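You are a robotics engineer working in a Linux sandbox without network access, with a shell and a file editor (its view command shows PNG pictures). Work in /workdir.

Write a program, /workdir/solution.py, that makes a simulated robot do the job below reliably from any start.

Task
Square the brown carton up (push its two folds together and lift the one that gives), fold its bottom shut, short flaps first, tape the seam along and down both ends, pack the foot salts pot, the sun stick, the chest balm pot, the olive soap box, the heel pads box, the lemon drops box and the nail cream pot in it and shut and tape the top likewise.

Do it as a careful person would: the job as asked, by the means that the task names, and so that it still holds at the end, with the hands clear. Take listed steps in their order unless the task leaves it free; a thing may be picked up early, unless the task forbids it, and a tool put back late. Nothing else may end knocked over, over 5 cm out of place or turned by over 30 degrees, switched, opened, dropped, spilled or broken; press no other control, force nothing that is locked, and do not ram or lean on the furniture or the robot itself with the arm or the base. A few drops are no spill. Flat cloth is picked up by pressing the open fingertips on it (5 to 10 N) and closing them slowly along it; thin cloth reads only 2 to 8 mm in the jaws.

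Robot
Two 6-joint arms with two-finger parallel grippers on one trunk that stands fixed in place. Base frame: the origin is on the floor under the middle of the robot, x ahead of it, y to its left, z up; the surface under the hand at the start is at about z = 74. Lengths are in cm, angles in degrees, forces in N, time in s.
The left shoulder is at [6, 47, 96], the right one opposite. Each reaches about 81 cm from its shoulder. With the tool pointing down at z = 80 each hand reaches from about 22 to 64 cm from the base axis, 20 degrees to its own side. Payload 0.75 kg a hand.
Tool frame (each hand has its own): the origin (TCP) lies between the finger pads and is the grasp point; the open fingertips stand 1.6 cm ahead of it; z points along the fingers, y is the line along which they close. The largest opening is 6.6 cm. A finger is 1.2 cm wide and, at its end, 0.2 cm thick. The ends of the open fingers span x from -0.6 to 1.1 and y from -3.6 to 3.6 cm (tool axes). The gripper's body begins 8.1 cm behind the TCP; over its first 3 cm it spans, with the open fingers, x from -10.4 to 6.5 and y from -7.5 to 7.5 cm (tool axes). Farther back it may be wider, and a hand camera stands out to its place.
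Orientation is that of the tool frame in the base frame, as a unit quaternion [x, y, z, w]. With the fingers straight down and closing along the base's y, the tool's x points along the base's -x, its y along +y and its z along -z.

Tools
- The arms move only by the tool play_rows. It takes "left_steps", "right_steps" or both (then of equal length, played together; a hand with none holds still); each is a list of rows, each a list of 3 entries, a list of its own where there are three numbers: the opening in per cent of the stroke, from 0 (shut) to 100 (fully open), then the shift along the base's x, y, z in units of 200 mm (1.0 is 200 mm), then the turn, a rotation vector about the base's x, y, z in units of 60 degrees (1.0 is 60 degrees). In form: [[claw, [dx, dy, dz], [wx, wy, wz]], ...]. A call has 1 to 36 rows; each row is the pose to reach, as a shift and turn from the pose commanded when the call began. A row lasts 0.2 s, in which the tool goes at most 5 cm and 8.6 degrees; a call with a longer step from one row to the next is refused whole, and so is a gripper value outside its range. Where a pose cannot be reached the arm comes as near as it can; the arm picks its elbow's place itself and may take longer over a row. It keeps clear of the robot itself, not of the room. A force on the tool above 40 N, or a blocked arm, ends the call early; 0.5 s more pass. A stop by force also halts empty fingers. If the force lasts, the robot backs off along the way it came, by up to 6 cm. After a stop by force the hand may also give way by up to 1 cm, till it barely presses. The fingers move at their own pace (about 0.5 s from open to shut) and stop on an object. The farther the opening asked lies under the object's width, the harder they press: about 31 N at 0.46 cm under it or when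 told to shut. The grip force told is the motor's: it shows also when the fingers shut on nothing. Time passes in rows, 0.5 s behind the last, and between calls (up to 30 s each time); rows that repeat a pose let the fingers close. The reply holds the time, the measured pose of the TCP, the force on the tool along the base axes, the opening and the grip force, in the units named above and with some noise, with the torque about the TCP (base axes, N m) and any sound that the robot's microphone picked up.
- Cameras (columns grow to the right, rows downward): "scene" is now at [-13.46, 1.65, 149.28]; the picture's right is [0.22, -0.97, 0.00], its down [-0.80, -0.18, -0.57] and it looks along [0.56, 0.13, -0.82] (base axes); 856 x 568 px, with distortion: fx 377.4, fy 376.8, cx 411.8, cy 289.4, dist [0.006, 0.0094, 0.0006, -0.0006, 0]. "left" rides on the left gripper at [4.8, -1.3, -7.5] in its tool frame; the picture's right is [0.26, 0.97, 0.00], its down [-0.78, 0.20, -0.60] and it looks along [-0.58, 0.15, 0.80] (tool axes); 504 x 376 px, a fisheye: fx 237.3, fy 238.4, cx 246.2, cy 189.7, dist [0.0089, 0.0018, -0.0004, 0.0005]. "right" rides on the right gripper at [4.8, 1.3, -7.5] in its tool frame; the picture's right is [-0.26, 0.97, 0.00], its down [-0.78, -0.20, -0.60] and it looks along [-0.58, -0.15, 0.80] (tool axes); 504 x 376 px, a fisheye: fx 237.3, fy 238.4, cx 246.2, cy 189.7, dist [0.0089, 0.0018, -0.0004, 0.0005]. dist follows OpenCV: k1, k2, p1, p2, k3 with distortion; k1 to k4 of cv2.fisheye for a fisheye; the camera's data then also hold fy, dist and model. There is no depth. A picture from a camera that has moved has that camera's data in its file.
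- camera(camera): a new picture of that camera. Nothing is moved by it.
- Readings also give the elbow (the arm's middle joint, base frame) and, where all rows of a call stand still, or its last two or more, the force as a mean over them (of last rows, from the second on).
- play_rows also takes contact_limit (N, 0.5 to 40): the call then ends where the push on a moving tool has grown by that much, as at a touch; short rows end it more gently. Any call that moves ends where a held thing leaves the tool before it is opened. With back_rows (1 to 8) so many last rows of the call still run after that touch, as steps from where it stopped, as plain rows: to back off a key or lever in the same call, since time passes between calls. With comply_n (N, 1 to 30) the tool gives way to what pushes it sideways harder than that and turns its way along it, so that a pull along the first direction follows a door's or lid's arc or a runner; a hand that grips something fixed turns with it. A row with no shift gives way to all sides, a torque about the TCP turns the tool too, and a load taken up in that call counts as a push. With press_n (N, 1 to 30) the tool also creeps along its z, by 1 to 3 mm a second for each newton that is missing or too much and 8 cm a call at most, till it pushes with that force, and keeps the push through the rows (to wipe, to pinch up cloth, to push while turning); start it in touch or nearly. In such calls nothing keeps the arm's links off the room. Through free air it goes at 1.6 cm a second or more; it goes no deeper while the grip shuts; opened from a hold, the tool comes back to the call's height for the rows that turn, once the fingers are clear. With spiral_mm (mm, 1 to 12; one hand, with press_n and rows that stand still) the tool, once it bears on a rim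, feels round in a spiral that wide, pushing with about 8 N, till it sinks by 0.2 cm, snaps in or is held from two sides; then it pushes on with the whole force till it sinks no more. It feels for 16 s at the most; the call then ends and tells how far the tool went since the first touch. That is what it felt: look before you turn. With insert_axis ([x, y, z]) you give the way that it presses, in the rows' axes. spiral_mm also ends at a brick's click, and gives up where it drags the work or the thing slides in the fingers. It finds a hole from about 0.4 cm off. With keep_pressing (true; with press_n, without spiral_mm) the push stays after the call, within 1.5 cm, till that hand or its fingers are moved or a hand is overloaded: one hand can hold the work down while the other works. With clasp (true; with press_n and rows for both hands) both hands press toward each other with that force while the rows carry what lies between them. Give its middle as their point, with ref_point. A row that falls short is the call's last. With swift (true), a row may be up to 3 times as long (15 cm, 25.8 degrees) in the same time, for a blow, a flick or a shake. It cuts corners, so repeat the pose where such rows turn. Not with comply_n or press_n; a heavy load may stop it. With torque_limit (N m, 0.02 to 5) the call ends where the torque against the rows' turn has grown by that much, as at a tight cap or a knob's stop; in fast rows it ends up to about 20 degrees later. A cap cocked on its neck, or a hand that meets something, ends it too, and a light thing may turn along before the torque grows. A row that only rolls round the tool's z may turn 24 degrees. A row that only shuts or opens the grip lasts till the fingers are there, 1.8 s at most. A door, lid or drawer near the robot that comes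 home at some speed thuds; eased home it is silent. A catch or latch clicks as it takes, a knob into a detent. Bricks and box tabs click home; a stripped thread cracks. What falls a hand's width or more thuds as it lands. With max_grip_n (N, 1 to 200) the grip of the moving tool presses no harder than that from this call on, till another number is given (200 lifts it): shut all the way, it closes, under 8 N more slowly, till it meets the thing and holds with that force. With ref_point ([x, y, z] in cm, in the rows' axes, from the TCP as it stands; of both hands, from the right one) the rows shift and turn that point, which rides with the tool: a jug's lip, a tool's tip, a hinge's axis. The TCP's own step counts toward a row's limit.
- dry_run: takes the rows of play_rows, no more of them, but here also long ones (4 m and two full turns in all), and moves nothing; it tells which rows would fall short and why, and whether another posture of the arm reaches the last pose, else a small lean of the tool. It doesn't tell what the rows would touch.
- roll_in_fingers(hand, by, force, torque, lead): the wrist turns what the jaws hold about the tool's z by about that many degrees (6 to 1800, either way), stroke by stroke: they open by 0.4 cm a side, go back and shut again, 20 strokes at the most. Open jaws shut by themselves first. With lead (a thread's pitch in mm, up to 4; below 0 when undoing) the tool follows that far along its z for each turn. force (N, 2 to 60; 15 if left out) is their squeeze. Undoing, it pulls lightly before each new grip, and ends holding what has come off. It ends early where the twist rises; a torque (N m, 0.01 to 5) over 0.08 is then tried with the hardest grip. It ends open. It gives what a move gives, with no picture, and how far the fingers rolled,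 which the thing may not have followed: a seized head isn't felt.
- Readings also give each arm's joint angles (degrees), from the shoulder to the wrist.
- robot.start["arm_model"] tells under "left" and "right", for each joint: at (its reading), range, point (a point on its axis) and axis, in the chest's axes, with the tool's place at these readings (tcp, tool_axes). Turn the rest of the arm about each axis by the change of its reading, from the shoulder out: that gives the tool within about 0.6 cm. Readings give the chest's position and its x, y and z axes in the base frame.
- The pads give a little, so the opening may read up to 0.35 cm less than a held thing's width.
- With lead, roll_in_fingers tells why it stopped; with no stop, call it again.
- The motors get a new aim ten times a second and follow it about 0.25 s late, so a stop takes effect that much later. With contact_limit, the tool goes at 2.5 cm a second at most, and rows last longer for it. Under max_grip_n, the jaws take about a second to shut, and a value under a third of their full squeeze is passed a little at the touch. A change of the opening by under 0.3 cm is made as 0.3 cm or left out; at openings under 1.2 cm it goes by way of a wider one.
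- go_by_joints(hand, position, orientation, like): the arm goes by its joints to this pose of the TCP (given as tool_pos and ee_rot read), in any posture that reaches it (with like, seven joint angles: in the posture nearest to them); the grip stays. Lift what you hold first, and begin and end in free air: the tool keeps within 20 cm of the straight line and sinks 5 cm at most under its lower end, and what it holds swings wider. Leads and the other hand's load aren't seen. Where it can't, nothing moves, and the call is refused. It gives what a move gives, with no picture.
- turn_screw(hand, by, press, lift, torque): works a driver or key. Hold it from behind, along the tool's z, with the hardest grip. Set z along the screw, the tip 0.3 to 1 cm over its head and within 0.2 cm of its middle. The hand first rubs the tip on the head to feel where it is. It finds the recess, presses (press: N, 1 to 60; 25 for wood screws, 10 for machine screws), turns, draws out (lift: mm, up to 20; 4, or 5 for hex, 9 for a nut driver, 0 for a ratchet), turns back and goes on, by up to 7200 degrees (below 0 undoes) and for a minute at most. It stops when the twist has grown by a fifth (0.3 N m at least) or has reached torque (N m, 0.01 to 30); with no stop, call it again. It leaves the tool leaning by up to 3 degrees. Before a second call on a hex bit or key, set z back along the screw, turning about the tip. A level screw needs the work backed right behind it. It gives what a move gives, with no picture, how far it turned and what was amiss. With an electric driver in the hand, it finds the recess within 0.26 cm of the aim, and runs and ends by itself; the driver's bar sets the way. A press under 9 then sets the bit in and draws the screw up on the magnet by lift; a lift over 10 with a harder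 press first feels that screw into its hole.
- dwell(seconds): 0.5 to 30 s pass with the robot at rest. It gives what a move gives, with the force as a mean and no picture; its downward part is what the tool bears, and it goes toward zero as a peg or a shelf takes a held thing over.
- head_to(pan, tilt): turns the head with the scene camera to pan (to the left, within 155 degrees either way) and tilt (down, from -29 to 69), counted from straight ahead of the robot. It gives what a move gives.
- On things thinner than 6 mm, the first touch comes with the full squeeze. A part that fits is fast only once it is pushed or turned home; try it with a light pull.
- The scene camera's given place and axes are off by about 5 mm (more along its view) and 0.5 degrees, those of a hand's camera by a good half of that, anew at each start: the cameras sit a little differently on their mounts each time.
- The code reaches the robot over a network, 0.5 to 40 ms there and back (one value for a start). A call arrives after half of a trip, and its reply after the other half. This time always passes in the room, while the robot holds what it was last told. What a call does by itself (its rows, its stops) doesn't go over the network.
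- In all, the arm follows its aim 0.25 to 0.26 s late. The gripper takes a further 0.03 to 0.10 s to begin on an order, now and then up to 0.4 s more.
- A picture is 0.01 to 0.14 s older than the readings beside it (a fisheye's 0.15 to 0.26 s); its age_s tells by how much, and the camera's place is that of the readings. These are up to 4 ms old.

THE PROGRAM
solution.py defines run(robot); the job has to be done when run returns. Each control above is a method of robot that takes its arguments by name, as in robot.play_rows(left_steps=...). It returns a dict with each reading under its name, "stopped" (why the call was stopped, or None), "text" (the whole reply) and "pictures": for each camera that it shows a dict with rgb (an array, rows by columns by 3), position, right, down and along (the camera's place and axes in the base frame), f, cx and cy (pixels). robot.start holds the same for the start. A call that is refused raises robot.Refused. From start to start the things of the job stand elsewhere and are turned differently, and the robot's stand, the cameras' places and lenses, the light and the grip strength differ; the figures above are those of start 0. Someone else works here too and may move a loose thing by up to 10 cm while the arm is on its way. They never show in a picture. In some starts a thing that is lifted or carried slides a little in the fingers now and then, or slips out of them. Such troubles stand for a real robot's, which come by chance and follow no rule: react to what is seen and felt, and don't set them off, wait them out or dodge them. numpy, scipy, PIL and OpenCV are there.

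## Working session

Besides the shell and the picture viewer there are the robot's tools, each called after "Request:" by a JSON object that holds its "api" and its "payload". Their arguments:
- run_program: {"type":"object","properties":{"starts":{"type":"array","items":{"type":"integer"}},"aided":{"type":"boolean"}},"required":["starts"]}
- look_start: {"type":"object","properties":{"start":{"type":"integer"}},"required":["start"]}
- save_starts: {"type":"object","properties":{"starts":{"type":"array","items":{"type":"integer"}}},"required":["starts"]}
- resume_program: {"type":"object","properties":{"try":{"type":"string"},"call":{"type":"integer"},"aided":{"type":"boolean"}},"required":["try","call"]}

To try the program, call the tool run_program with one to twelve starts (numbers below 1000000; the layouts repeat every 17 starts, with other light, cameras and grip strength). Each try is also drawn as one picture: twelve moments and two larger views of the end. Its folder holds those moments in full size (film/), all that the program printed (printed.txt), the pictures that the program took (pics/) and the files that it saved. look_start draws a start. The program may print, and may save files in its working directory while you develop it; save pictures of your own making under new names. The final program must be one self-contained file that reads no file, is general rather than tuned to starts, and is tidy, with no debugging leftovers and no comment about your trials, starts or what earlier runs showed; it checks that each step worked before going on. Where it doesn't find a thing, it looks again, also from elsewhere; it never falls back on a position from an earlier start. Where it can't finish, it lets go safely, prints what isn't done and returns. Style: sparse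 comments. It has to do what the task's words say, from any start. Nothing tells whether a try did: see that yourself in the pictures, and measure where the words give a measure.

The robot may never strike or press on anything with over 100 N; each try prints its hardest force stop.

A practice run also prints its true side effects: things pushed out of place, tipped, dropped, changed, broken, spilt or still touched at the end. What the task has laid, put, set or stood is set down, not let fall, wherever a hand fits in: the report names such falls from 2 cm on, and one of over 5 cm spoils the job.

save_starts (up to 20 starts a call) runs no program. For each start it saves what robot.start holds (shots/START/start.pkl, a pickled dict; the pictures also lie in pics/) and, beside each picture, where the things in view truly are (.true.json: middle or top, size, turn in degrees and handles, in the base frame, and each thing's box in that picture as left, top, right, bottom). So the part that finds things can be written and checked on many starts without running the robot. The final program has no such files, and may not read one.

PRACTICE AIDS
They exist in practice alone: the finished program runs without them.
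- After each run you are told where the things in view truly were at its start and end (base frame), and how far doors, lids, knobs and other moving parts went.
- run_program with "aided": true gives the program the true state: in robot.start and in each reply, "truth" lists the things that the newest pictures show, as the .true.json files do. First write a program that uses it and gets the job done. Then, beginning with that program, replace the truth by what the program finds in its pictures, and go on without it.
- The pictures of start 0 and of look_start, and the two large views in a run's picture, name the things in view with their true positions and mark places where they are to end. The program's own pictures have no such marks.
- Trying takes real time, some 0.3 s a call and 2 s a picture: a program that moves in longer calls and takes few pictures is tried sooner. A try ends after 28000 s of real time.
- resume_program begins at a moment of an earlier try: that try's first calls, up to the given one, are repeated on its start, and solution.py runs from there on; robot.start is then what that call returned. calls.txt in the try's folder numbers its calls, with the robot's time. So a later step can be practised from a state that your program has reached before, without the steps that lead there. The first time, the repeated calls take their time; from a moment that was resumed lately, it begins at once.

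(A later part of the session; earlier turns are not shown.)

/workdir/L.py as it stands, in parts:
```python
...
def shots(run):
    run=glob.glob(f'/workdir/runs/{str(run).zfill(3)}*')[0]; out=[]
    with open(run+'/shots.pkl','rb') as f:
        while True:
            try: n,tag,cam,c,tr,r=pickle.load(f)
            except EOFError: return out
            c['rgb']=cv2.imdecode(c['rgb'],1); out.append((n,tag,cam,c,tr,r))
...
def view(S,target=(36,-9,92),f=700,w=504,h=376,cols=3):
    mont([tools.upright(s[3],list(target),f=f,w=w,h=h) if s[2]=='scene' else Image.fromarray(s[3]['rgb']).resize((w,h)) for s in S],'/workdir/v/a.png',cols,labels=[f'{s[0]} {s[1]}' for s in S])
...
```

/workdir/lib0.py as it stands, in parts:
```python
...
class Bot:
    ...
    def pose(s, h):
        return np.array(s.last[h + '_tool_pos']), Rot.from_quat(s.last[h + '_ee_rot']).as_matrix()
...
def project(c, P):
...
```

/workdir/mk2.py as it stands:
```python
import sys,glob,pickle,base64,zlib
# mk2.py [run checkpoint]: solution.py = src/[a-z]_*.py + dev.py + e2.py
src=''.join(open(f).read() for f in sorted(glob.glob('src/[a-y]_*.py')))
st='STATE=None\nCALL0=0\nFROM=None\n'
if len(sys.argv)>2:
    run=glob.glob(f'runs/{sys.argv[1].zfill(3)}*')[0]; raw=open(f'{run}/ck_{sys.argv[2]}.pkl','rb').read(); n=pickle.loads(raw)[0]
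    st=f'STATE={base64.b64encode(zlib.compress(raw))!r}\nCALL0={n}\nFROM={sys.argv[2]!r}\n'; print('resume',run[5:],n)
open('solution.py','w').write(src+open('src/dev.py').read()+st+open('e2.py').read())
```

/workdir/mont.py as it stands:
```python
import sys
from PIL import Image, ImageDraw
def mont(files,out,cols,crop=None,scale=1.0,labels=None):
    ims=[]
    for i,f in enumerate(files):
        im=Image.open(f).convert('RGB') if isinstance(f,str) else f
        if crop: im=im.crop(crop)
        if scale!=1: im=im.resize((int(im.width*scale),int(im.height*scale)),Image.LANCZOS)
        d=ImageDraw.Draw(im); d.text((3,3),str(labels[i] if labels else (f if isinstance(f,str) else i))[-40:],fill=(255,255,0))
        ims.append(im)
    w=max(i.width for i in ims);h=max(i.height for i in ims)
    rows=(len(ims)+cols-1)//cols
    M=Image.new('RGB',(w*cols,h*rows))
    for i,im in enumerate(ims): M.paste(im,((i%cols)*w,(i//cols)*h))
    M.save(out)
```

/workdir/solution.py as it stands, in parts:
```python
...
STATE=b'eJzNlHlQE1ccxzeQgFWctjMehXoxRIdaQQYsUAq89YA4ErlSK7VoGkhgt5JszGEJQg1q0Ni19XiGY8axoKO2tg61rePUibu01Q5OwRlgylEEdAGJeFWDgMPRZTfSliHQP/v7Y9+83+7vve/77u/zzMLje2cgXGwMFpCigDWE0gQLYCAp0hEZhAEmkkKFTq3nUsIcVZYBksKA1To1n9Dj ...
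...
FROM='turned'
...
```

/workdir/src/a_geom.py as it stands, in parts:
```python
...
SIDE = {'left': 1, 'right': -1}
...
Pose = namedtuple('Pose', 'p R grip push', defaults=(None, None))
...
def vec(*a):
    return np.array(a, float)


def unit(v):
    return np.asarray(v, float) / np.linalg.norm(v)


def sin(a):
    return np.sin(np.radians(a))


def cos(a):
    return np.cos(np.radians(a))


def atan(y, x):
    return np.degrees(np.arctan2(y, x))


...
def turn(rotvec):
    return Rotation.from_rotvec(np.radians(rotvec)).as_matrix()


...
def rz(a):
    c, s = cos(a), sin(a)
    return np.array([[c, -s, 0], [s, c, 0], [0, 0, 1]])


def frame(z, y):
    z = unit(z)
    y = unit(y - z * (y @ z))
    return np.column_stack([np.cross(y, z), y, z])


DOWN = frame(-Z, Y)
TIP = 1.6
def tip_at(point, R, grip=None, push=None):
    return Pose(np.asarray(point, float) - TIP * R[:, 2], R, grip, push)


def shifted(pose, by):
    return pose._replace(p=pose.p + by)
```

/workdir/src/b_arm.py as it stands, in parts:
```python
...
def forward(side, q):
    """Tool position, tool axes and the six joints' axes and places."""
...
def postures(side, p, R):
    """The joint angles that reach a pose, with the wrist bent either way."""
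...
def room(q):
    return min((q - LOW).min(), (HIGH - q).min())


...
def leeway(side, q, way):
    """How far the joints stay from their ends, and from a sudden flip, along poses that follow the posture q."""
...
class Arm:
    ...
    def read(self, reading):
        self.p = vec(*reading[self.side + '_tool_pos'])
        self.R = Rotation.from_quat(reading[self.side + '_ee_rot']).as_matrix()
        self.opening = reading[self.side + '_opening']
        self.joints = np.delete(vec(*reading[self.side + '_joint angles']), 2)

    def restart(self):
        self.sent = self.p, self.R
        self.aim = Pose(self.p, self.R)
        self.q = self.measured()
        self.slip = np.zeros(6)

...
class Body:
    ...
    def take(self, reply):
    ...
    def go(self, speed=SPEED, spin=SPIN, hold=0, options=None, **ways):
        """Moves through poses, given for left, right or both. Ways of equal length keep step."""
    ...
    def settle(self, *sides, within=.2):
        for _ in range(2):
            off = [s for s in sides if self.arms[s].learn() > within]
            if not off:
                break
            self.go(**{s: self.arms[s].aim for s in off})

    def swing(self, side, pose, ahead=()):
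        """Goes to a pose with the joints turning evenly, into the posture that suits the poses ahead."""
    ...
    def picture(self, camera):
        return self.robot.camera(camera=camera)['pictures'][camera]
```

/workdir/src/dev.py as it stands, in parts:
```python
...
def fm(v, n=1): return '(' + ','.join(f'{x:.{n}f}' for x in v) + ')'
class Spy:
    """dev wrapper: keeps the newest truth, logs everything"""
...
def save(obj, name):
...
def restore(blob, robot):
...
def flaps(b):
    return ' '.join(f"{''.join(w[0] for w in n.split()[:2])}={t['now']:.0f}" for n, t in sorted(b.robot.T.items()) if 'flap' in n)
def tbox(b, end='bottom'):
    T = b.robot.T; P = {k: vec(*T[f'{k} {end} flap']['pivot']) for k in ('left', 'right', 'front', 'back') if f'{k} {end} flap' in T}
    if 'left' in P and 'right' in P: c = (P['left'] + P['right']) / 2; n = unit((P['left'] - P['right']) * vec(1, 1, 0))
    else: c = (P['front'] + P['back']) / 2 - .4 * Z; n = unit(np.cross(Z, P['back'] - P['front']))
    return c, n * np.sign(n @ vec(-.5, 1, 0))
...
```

```bash
cd /workdir; cat > e2.py <<'E'
def boxframe(yaw): return np.column_stack([vec(-sin(yaw),cos(yaw),0),vec(cos(yaw),sin(yaw),0),Z])
def cup(k,c,B,p,sy,g=5,out=0,F=0,j=1):
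    n,m,u=B.T; d=k*unit(n+j*m)
    return tip_at(c+k*(11.4*n+j*7.9*m)+(out-2.5+.6*abs(sin(p)))*d,frame(-d*cos(p)-u*sin(p),sy*np.cross(d,u)),g,(-k*F*unit(11.4*n+j*7.9*m),TIP*Z))
def poke(o,c,q,z,lean=20,g=0):
    return tip_at(c+q*o+z*Z,frame(-Z*cos(lean)-o*sin(lean),np.cross(o,Z)),g)
def rollway(cc,yaw,y1,c1,p1=38):
    pts=np.array([(i*11.4,j*7.9,z) for i in (1,-1) for j in (1,-1) for z in (-10.8,7.1)]); way=[]; D=unit(vec(11.4,7.9,0))
    for t in np.linspace(0,1,37):
        r=186*t; Bt=boxframe(yaw+(y1-yaw)*t)@turn(-r*D); ct=cc*(1-t)+c1*t; ct[2]=74.9+2.5-(pts@Bt.T)[:,2].min()
        way.append((ct,Bt,(30 if t<.5 else p1)*cos(r)))
    return way
def run(robot):
    robot=Spy(robot); b=restore(STATE,robot); b.picture('scene')
    def rep(tag):
        b.picture('scene'); t=robot.T.get('brown carton',{}); print(robot.n,tag,[fm(a.p-a.aim.p) for a in (b.left,b.right)],' '.join(f for f in flaps(b).split() if f[1]=='t'),t.get('centre'),t.get('yaw'),t.get('tilt'),*b.sounds); b.sounds=[]
    def both(way,**kw): return b.go(**{h:[w[h] for w in way] for h in SIDE},**kw)
    if FROM=='moved':
        c,n=tbox(b); yaw=atan(-n[0],n[1]); cc=c-6.5*Z; B=boxframe(yaw)
        W=lambda cc,B,p,**kw:{h:cup(k,cc,B,p,-k,**kw) for h,k in SIDE.items()}
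        way=[W(*w,F=8) for w in rollway(cc,yaw,5,vec(38,0,0))]
        b.go(right=shifted(b.right.aim,3*Z),left=shifted(b.left.aim,vec(0,3,4)))
        for h,p in W(cc+12*Z,B,35,out=6).items(): b.swing(h,p,[w[h] for w in way])
        b.go(**W(cc,B,30,out=4)); b.settle('left','right'); both([W(cc,B,30,out=1.5),W(cc,B,30),W(cc,B,30,F=8)],speed=.7,hold=1)
        both(way); rep(180); ct=vec(38,0,81.7); Bt=boxframe(5)@turn(-180*unit(vec(11.4,7.9,0)))
        both([W(ct,Bt,-38,F=8),W(ct,Bt,-38,F=2)],speed=.6); rep('down'); both([W(ct,Bt,-38,g=6.5),W(ct,Bt,-38,g=6.5,out=4.5)],speed=1.5); both([W(ct+14*Z,Bt,-38,g=6.5,out=5)]); rep('free'); save(b,'turned')
    c,n=tbox(b,'top'); m=np.cross(n,Z); m*=np.sign(m[1]); print(c,m)
    P=lambda q,z,**kw:{h:poke(k*m,c,q,z,**kw) for h,k in SIDE.items()}
    if FROM!='opened':
        arc=lambda a,r=6:P(7.7+r*sin(a)-.9*cos(a),.3+r*cos(a)+.5*sin(a),lean=np.interp(a,(0,60),(20,10)))
        for h,p in P(6,12).items(): b.swing(h,p,[arc(0)[h],arc(110)[h]])
        b.settle('left','right'); b.go(**P(5.5,6.3)); b.settle('left','right'); rep('in')
        for a0,a1 in ((0,15),(15,45),(45,90),(90,120)):
            both([arc(a) for a in np.arange(a0,a1+1,15)],speed=.8,hold=1); rep(a1)
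            if a1 in (45,90): both([arc(a) for a in np.arange(a1,-1,-15)]); rep('rest'); both([arc(a) for a in np.arange(0,a1+1,15)])
        both([arc(a) for a in np.arange(a1,29,-15)]); b.go(**P(11,12)); rep('rest'); b.take(robot.dwell(seconds=20)); rep('later'); save(b,'opened')
    b.go(**P(17.5,10,lean=25)); b.go(**P(17.5,1.5,lean=25)); b.settle('left','right')
    for way in ([(13,3)],[(10,5)],[(8,5.8)],[(6,5.5)],[(4.5,4.8)]):
        both([P(*w,lean=25) for w in way],speed=.8,hold=1); rep(way)
        if way[0][0]<9: b.go(**P(13,6,lean=25)); rep('rest')
    b.go(**P(15,12,lean=25)); save(b,'restored')
E
cat > k13.py <<'E'
from L import *
exec(open('e2.py').read())
def best(h,w):
    return round(max([leeway(h,q,w[1:]) for q in postures(h,*w[0][:2])] or [-99]))
for y1 in (0,5,15,25):
  for c1 in (vec(38,0,0),vec(38,4,0),vec(38,-4,0)):
    way=rollway(vec(37.7,-10.4,85.7),48,y1,c1); m=boxframe(y1-69+180)[:,1]; c=c1+84.8*Z
    print(y1,c1,[(best(h,[cup(k,*w,-k) for w in way]),best(h,[poke(k*m,c,*a) for a in ((6,12),(5.5,6),(13,-2,10),(17.5,10,25),(17.5,1.5,25),(4.5,5,25))])) for h,k in SIDE.items()])
E
python3 k13.py; python3 mk2.py 57 moved
```

```text
0 [38.  0.  0.] [(16, 49), (5, 35)]
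0 [38.  4.  0.] [(14, 47), (-112, 30)]
0 [38. -4.  0.] [(18, 43), (14, 39)]
5 [38.  0.  0.] [(17, 49), (22, 32)]
5 [38.  4.  0.] [(15, 45), (14, 27)]
5 [38. -4.  0.] [(19, 43), (30, 36)]
15 [38.  0.  0.] [(18, 50), (38, 26)]
15 [38.  4.  0.] [(16, 43), (40, 6)]
15 [38. -4.  0.] [(20, 43), (35, 30)]
25 [38.  0.  0.] [(19, 49), (42, -99)]
25 [38.  4.  0.] [(17, 45), (42, -99)]
25 [38. -4.  0.] [(21, 43), (42, 18)]
resume 057_start3 282
```

Request:
{"api": "resume_program", "payload": {"try": "057_start3", "call": 282, "aided": true}}

```text
start 3: the program ran to its end; ended at 560 s after 63 calls; force stops 2, the hardest at 48 N; side effects: none; picture: runs/061_start3/film.png
truly, at the start (base frame, cm): foot salts pot middle [63.8, 16.5, 77.7], turned -75.0 degrees; brown carton inside top [36.1, 1.3, 82.7], turned -88.0 degrees; sun stick middle [45.9, -31.3, 78.8], turned -70.0 degrees; chest balm pot middle [45.6, 22.1, 77.0], turned -33.0 degrees; olive soap box middle [37.2, 29.0, 78.6], turned -160.0 degrees; heel pads box middle [58.2, -21.8, 78.4], turned 118.0 degrees; lemon drops box middle [31.8, -27.7, 77.9], turned 34.0 degrees; nail cream pot middle [31.4, 22.3, 77.4], turned 12.0 degrees; brown carton back bottom flap middle [32.2, -13.8, 76.0], turned to 0.0 degrees (shut 90.0, open 0.0); brown carton back wall middle [41.1, -13.5, 76.0], turned to 178.0 degrees (shut 90.0, open 0.0); packing board middle [40.8, -6.1, 74.4], turned -88.0 degrees; brown carton front bottom flap middle [31.7, 1.2, 75.1], turned to 0.0 degrees (shut 90.0, open 0.0); brown carton back top flap middle [50.0, -13.3, 76.0], turned to 0.0 degrees (shut 90.0, open 0.0); brown carton left bottom flap middle [32.0, 4.7, 75.7], turned to 0.0 degrees (shut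 90.0, open 0.0); brown carton left wall middle [40.5, 4.9, 75.7], turned to 2.0 degrees (shut 90.0, open 0.0); brown carton front top flap middle [49.5, 1.7, 75.1], turned to 0.0 degrees (shut 90.0, open 0.0)
truly, at the end (base frame, cm): brown carton middle [42.3, -7.3, 80.1], turned -162.0 degrees; foot salts pot middle [63.8, 16.5, 77.7], turned -75.0 degrees; brown carton inside top [39.9, -0.1, 75.7], turned -162.0 degrees; sun stick middle [46.0, -32.1, 78.8], turned -70.0 degrees; chest balm pot middle [46.4, 21.0, 77.0], turned -30.0 degrees; olive soap box middle [37.5, 28.2, 78.6], turned -160.0 degrees; heel pads box middle [58.4, -22.7, 78.4], turned 118.0 degrees; lemon drops box middle [32.0, -28.7, 77.9], turned 32.0 degrees; nail cream pot middle [31.7, 21.5, 77.4], turned 11.0 degrees; brown carton front top flap middle [41.7, -5.4, 88.4], turned to 32.6 degrees (shut 90.0, open 0.0); brown carton back top flap middle [36.9, 6.9, 89.0], turned to 2.7 degrees (shut 90.0, open 0.0); brown carton right top flap middle [29.0, -3.7, 88.6], turned to -0.0 degrees (shut 90.0, open 0.0); brown carton left top flap middle [50.2, 3.4, 88.6], turned to 0.0 degrees (shut 90.0, open 0.0); brown carton back wall middle [36.9, 7.0, 80.1], turned to 92.6 degrees (shut 90.0, open 0.0); packing board middle [41.1, -6.9, 74.4], turned -88.0 degrees; brown carton right wall middle [29.0, -3.7, 80.1], turned to 87.4 degrees (shut 90.0, open 0.0)
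truly, parts that move: brown carton back bottom flap turns from 90 (shut) to 0 (open) degrees: 0 at the start, 0 to 90.2 on the way, 90.1 at the end; brown carton back wall turns from 90 (shut) to 0 (open) degrees: 178 at the start, 92.6 to 178 on the way, 92.6 at the end; brown carton front bottom flap turns from 90 (shut) to 0 (open) degrees: 0 at the start, 0 to 90.1 on the way, 90 at the end; brown carton back top flap turns from 90 (shut) to 0 (open) degrees: 0 at the start, -43.1 to 20.4 on the way, 2.7 at the end; brown carton left bottom flap turns from 90 (shut) to 0 (open) degrees: 0 at the start, 0 to 89.9 on the way, 89.9 at the end; brown carton left wall turns from 90 (shut) to 0 (open) degrees: 2 at the start, 2 to 87.4 on the way, 87.4 at the end; brown carton front top flap turns from 90 (shut) to 0 (open) degrees: 0 at the start, -17.5 to 67.3 on the way, 32.6 at the end; brown carton right bottom flap turns from 90 (shut) to 0 (open) degrees: 89.9 at the start, 89.8 to 89.9 on the way, 89.8 at the end
294 180 ['(-0.4,-0.2,0.3)', '(0.6,0.8,1.1)'] bt=6 lt=0 rt=-0 [41.5, -6.4, 83.5] -158.0 83
296 down ['(-0.3,-0.3,0.1)', '(0.1,0.6,0.7)'] lt=0 rt=-0 [41.5, -6.7, 80.1] -160.0 90
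299 free ['(0.1,0.2,-0.4)', '(0.2,-0.1,-0.1)'] bt=6 ft=0 lt=0 rt=-0 [41.5, -6.7, 80.1] -160.0 90
[38.5  0.4 84.8] [-0.35  0.94  0.  ]
STOP 306 stopped in row 1 (right hand): the force on the tool passed its limit at 44 N (t
307 in ['(0.0,0.0,0.0)', '(0.0,0.0,0.0)'] bt=14 ft=1 lt=0 rt=-0 [41.5, -6.7, 80.1] -160.0 90
309 15 ['(0.7,-0.1,1.9)', '(-2.5,1.9,-1.6)'] bt=-10 ft=-7 lt=0 rt=-0 [41.4, -6.7, 80.1] -160.0 90
311 45 ['(-0.1,-0.2,1.3)', '(-2.7,2.4,-0.8)'] bt=-43 ft=-18 lt=0 rt=-0 [41.7, -7.4, 80.1] -157.0 90
313 rest ['(-0.2,0.1,0.3)', '(-1.2,0.4,-1.2)'] bt=-40 ft=-6 lt=0 rt=-0 [43.4, -10.8, 80.1] -156.0 90
316 90 ['(-0.6,-0.1,-0.3)', '(-2.0,1.6,-0.9)'] bt=-18 ft=-6 rt=-0 [43.7, -11.5, 80.1] -156.0 81
318 rest ['(-0.3,0.4,-0.6)', '(-0.6,0.4,-1.2)'] bt=-18 ft=-6 lt=0 rt=-0 [44.4, -12.9, 80.1] -152.0 90
321 120 ['(-0.6,-0.1,-0.0)', '(-1.7,1.7,0.6)'] ft=-6 rt=-0 [44.5, -12.9, 80.1] -152.0 90
324 rest ['(-0.5,-0.4,-0.8)', '(-1.6,1.7,-1.8)'] bt=-18 ft=-6 lt=0 rt=-0 [44.5, -12.9, 80.1] -152.0 90
326 later ['(-0.5,-0.3,-0.4)', '(-1.6,1.8,-1.0)'] bt=-18 ft=-6 lt=0 rt=-0 [44.5, -12.9, 80.1] -152.0 90
STOP 328 stopped in row 3 (right hand): the force on the tool passed its limit at 48 N (t
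330 [(13, 3)] ['(-0.6,-0.4,0.1)', '(-1.7,1.6,-0.6)'] bt=-18 ft=67 lt=0 rt=-0 [44.8, -12.6, 80.1] -152.0 90
332 [(10, 5)] ['(-0.6,-0.4,-0.1)', '(-1.6,1.0,-1.3)'] bt=-18 ft=46 lt=0 rt=-0 [43.3, -9.6, 80.1] -153.0 90
334 [(8, 5.8)] ['(-0.5,-0.4,-0.1)', '(-1.6,0.8,-1.6)'] bt=-11 ft=38 lt=0 rt=-0 [42.3, -7.7, 80.1] -156.0 90
336 rest ['(-0.4,-0.5,0.0)', '(-1.7,1.2,-1.7)'] bt=-14 ft=33 lt=0 rt=-0 [42.3, -7.7, 80.1] -156.0 90
338 [(6, 5.5)] ['(-0.4,-0.0,-0.2)', '(-1.0,0.2,-1.6)'] bt=5 ft=50 lt=0 rt=-0 [42.5, -7.6, 80.1] -159.0 90
340 rest ['(-0.4,-0.5,-0.1)', '(-1.6,1.5,-1.8)'] bt=-5 ft=33 lt=0 rt=-0 [42.5, -7.6, 80.1] -159.0 90
342 [(4.5, 4.8)] ['(0.4,0.6,-0.2)', '(0.5,-1.2,-1.6)'] bt=20 ft=55 lt=0 rt=-0 [43.8, -7.1, 80.1] -159.0 90
344 rest ['(-0.5,-0.7,-0.1)', '(-1.8,1.2,-1.8)'] bt=3 ft=33 lt=0 rt=-0 [42.3, -7.3, 80.1] -162.0 90
```

```bash
cd /workdir; python3 - <<'E'
from L import *
S=shots(61)
for s in S[3:6]: print(s[0],s[5]['left_tool_pos'],s[5]['right_tool_pos'],s[5]['left_ft_force'],s[5]['right_ft_force'])
view(S[3:9],target=(38,0,92),f=700)
E
```

```text
299 [46.34, 16.11, 96.31] [29.99, -16.07, 96.57] [0.3, -1.2, -4.9] [-0.8, 1.0, -3.7]
307 [37.23, 5.81, 94.47] [41.87, -5.77, 94.72] [0.5, 0.3, 2.8] [-7.6, -6.0, -2.5]
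309 [36.12, 8.63, 94.47] [39.12, -5.98, 90.92] [8.7, -6.3, 14.6] [7.4, 10.0, -2.5]
```

View /workdir/v/a.png

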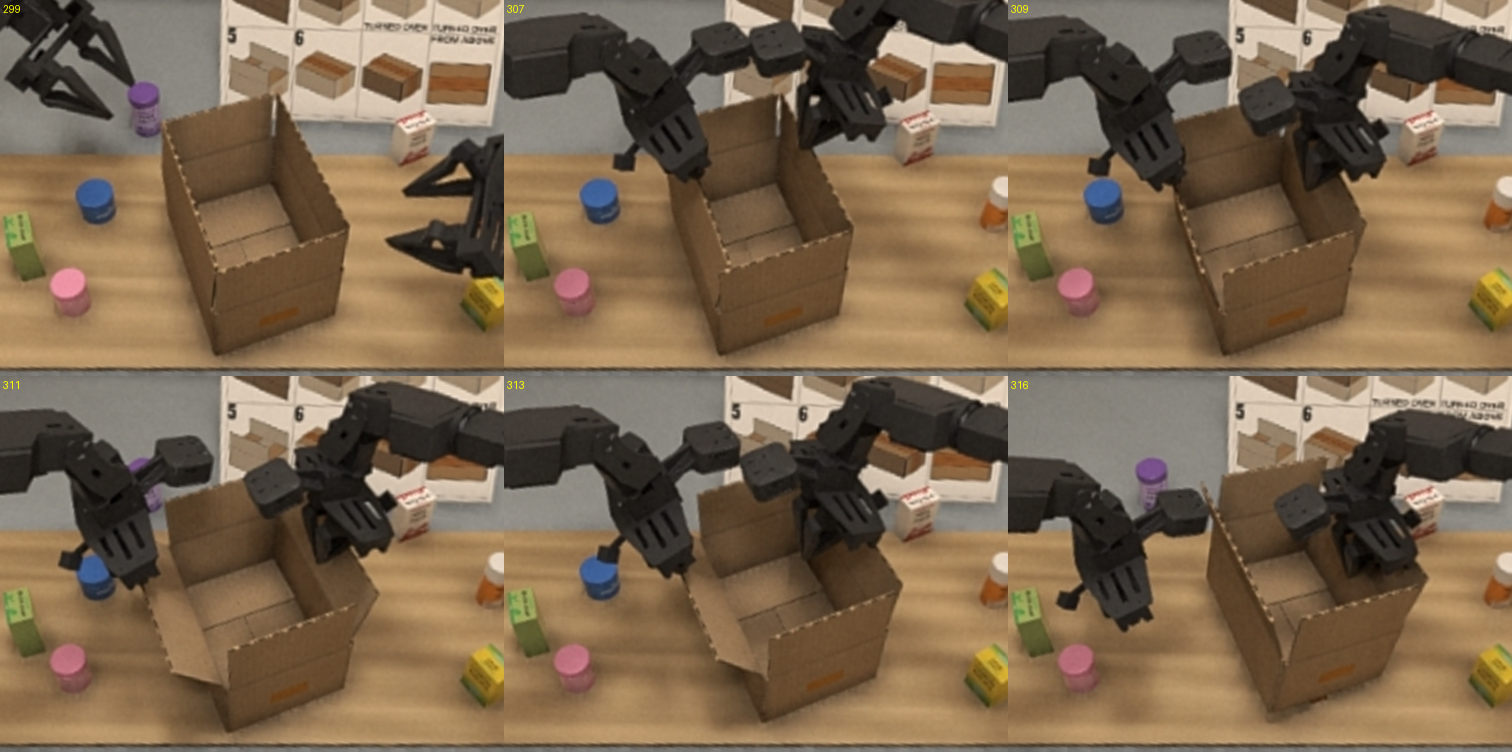

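```bash
cd /workdir; cat > k14.py <<'E'
from L import *
from lib0 import project
def blocks(g):
    out=[]
    for s in (1,-1):
        out.append([(x*w,s*(g/2+y),1.6-d) for d,w,t in ((0,.6,.2),(6,2.6,2.6)) for x in (1,-1) for y in (0,t)])
    for lo,hi in (((-2.5,-7.5,-11),(2.5,7.5,-8.1)),((2.5,-2,-11),(6.5,2,-7)),((-10.4,-2.3,-14),(-6,2.3,-9)),((-3,-3,-20),(3,3,-11))):
        out.append([(x,y,z) for z in (hi[2],lo[2]) for x in (hi[0],lo[0]) for y in (lo[1],hi[1])])
    return np.array(out,float)
E=[(0,1),(2,3),(0,2),(1,3),(4,5),(6,7),(4,6),(5,7),(0,4),(1,5),(2,6),(3,7)]
ims=[]
for run,i,h in ((61,4,'left'),(61,3,'left'),(60,4,'left'),(61,4,'right'),(60,1,'left'),(60,2,'left')):
    s=[x for x in shots(run)][i]; c,r=s[3],s[5]; p=vec(*r[h+'_tool_pos']); R=Rotation.from_quat(r[h+'_ee_rot']).as_matrix()
    u0=project(c,p-9*R[:,2])[0]; k=3.2; M=np.array([[k,0,252-k*u0[0]],[0,k,252-k*u0[1]]]); im=cv2.warpAffine(c['rgb'],M,(504,504),flags=cv2.INTER_CUBIC)
    im=(255*(im/255.)**.55).astype(np.uint8)
    for blk in blocks(r[h+'_opening']):
        uv=project(c,p+blk@R.T)*k+M[:,2]
        for a,b_ in E: cv2.line(im,tuple(uv[a].round().astype(int)),tuple(uv[b_].round().astype(int)),(0,255,0),1,cv2.LINE_AA)
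    ims.append(Image.fromarray(im))
mont(ims,'v/a.png',3)
E
python3 k14.py
```

```text
(no output)
```

View /workdir/v/a.png

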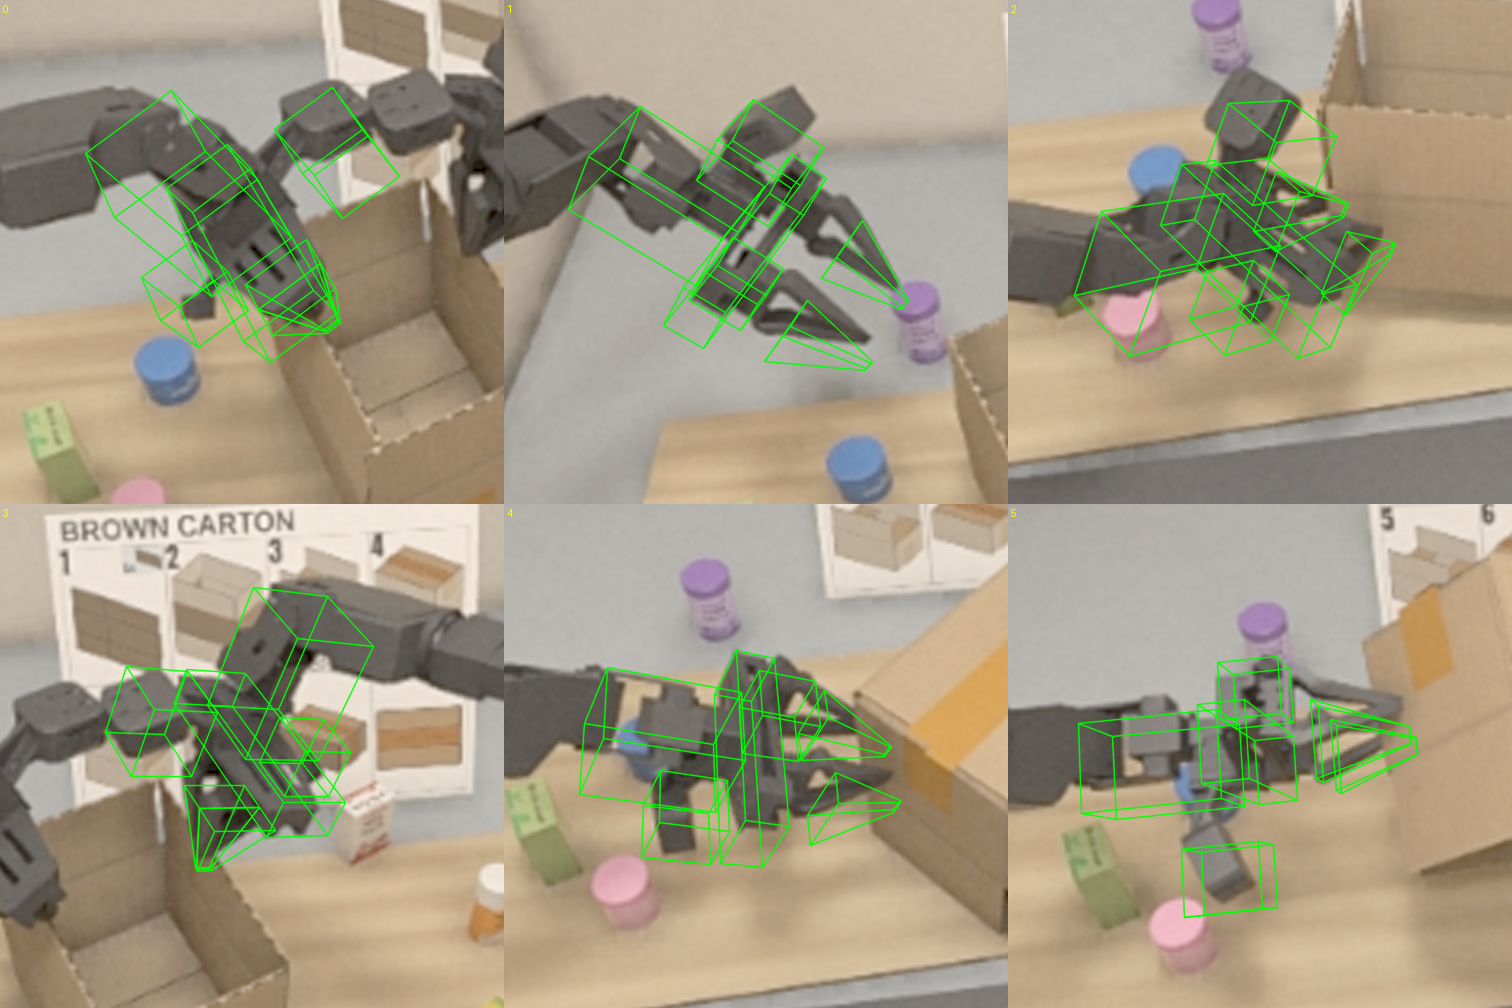

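```bash
cd /workdir; cat > src/c_space.py <<'E'


# ---------------------------------------------------------------- clearance

TABLE, BOARD = 74.0, 74.9
Block = namedtuple('Block', 'centre axes half')
FURNITURE = [Block(vec(50, 0, 64.9), np.eye(3), vec(60, 100, 10)), Block(vec(-1.5, 0, 73.3), np.eye(3), vec(20, 70, 10))]
PALM = np.array([(x, y, -9.6, 1.5) for x in (-1, 1) for y in np.linspace(-5.8, 5.8, 6)] +
                [(3, 0, -9.6, 1.6), (5.1, 0, -8.4, 1.9), (-5, 0, -13.5, 1.6), (-8.4, 0, -12, 2.5), (-10, 0, -13.3, 2.5),
                 (0, 0, -13, 3.2), (0, 0, -16.5, 3.4), (0, 0, -20, 3.8)])


def finger_balls(grip):
    rows = [(x * (.5 + .13 * d), s * (grip / 2 + .1 + .2 * d), TIP - d, .1 + .2 * d)
            for d in (.1, 1, 2, 3.2, 4.6, 6.4) for s in (1, -1) for x in (1, -1)]
    return np.array(rows)


def hand_balls(pose, grip, fingers=True):
    """The hand as balls: their middles and radii."""
    balls = np.vstack([PALM, finger_balls(grip)]) if fingers else PALM
    return pose.p + balls[:, :3] @ pose.R.T, balls[:, 3]


def arm_balls(side, q, grip, fingers=True):
    p, R, _, places = forward(side, q)
    middles, radii = hand_balls(Pose(p, R), grip, fingers)
    return np.vstack([middles, np.linspace(places[2], places[3], 8)]), np.r_[radii, np.full(8, 4.0)]


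def gap(balls, blocks):
    least = np.inf
    for block in blocks:
        d = np.abs((balls[0] - block.centre) @ block.axes) - block.half
        least = min(least, (np.linalg.norm(np.maximum(d, 0), axis=1) + np.minimum(d.max(1), 0) - balls[1]).min())
    return least


def gap_between(a, b):
    return (np.linalg.norm(a[0][:, None] - b[0], axis=2) - a[1][:, None] - b[1]).min()


# ---------------------------------------------------------------- cameras

def lens(side):
    """A hand camera's place and axes (right, down, along) in the tool frame."""
    k = SIDE[side]
    u, _, v = np.linalg.svd(np.column_stack([(.26 * k, .97, 0), (-.78, .2 * k, -.6), (-.58, .15 * k, .8)]))
    return vec(4.8, -1.3 * k, -7.5), u @ v


class View:
    def __init__(self, picture):
        self.rgb = picture['rgb']
        self.p = vec(*picture['position'])
        u, _, v = np.linalg.svd(np.column_stack([picture[k] for k in ('right', 'down', 'along')]))
        self.R = u @ v
        self.focal = vec(picture['f'], picture['fy'])
        self.middle = vec(picture['cx'], picture['cy'])
        self.dist = vec(*picture['dist'])
        self.fisheye = picture['model'] == 'fisheye'

    def project(self, points):
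        x, y, z = np.moveaxis((np.asarray(points, float) - self.p) @ self.R, -1, 0)
        k = self.dist
        if self.fisheye:
            r = np.hypot(x, y) + 1e-9
            t = np.arctan2(r, z)
            s = t * (1 + t ** 2 * (k[0] + t ** 2 * (k[1] + t ** 2 * (k[2] + t ** 2 * k[3])))) / r
            u, v = x * s, y * s
        else:
            x, y = x / np.maximum(z, 1e-3), y / np.maximum(z, 1e-3)
            r2 = np.minimum(x * x + y * y, 4)
            s = 1 + r2 * (k[0] + r2 * (k[1] + r2 * k[4]))
            u = x * s + 2 * k[2] * x * y + k[3] * (r2 + 2 * x * x)
            v = y * s + k[2] * (r2 + 2 * y * y) + 2 * k[3] * x * y
        return np.stack([u, v], -1) * self.focal + self.middle

    def rays(self, pixels):
        K = np.array([[self.focal[0], 0, self.middle[0]], [0, self.focal[1], self.middle[1]], [0, 0, 1]])
        undo = cv2.fisheye.undistortPoints if self.fisheye else cv2.undistortPoints
        flat = undo(np.asarray(pixels, float).reshape(-1, 1, 2), K, self.dist)[:, 0]
        return np.column_stack([flat, np.ones(len(flat))]) @ self.R.T

    def on_level(self, pixels, z):
        d = self.rays(pixels)
        return self.p + d * ((z - self.p[2]) / d[:, 2:])
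E
cat > e2.py <<'E'
def run(robot):
    robot=Spy(robot); b=Body(robot); rng=np.random.default_rng(5); robot.head_to(pan=0,tilt=50)
    c=vec(*robot.T['packing board']['centre'])
    park={h:Pose(vec(30,45*k,106),DOWN,6.5) for h,k in SIDE.items()}
    for h in SIDE: b.swing(h,park[h])
    b.picture('scene')
    high=[Block(vec(50,0,64.9),np.eye(3),vec(80,100,20))]
    for h,k in SIDE.items():
        a=b.arms[h]; cp,C=lens(h); n=0
        while n<22:
            az=-k*60+rng.uniform(-70,70); pitch=rng.uniform(15,100); z=vec(cos(pitch)*cos(az),cos(pitch)*sin(az),-sin(pitch))
            R=frame(z,np.cross(Z,vec(cos(az),sin(az),0)))@rz(rng.uniform(-180,180))
            look=R@C@unit(vec(rng.uniform(-.3,.3),-.25,1))
            if look[2]>-.55: continue
            eye=c+vec(rng.uniform(-5,5),rng.uniform(-8,8),0)+look*rng.uniform(22,34)/look[2]; P=Pose(eye-R@cp,R,6.5)
            Q=[q for q in postures(h,P.p,P.R) if room(q)>15 and abs(q[4])>12]
            if not Q: continue
            q=min(Q,key=lambda q:np.abs(q-a.q).max())
            if q[4]*a.q[4]<0 or np.abs(q-a.q).max()>150: continue
            if min(gap(arm_balls(h,x,6.5),high) for x in np.linspace(a.q,q,12))<1.5: continue
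            b.swing(h,P); b.go(**{h:P}); robot.tag=f'{h}{n}'; b.picture(h); n+=1
            if n==14:
                b.swing(h,park[h]); P=Pose(vec(36,25*k,108),frame(vec(.3,-.8*k,-.25),vec(-k,-.3,0)*-1),6.5); q=[q for q in postures(h,P.p,P.R) if q[4]<0][0]
                b.take(robot.go_by_joints(hand=h,position=P.p.tolist(),orientation=Rotation.from_matrix(P.R).as_quat().tolist(),like=np.insert(q,2,0).tolist())); a.restart(); print(h,a.joints,q)
        b.go(**{h:shifted(a.aim,3*Z)}); b.swing(h,park[h])
E
cat > k13.py <<'E'
from L import *
for h,k in SIDE.items(): P=Pose(vec(36,25*k,108),frame(vec(.3,-.8*k,-.25),vec(-k,-.3,0)*-1),6.5); print(postures(h,P.p,P.R),P.R[:,0])
E
python3 k13.py; python3 mk2.py
```

```text
[array([   9.82,  -17.87,  133.05,   86.7 ,   56.03, -110.8 ]), array([  9.82, -17.87, 133.05, -93.3 , -56.03,  69.2 ])] [-0.08  0.27 -0.96]
[array([   9.82,  -17.87,  133.05,   86.7 ,   56.03, -110.8 ]), array([  9.82, -17.87, 133.05, -93.3 , -56.03,  69.2 ])] [-0.08 -0.27 -0.96]
```

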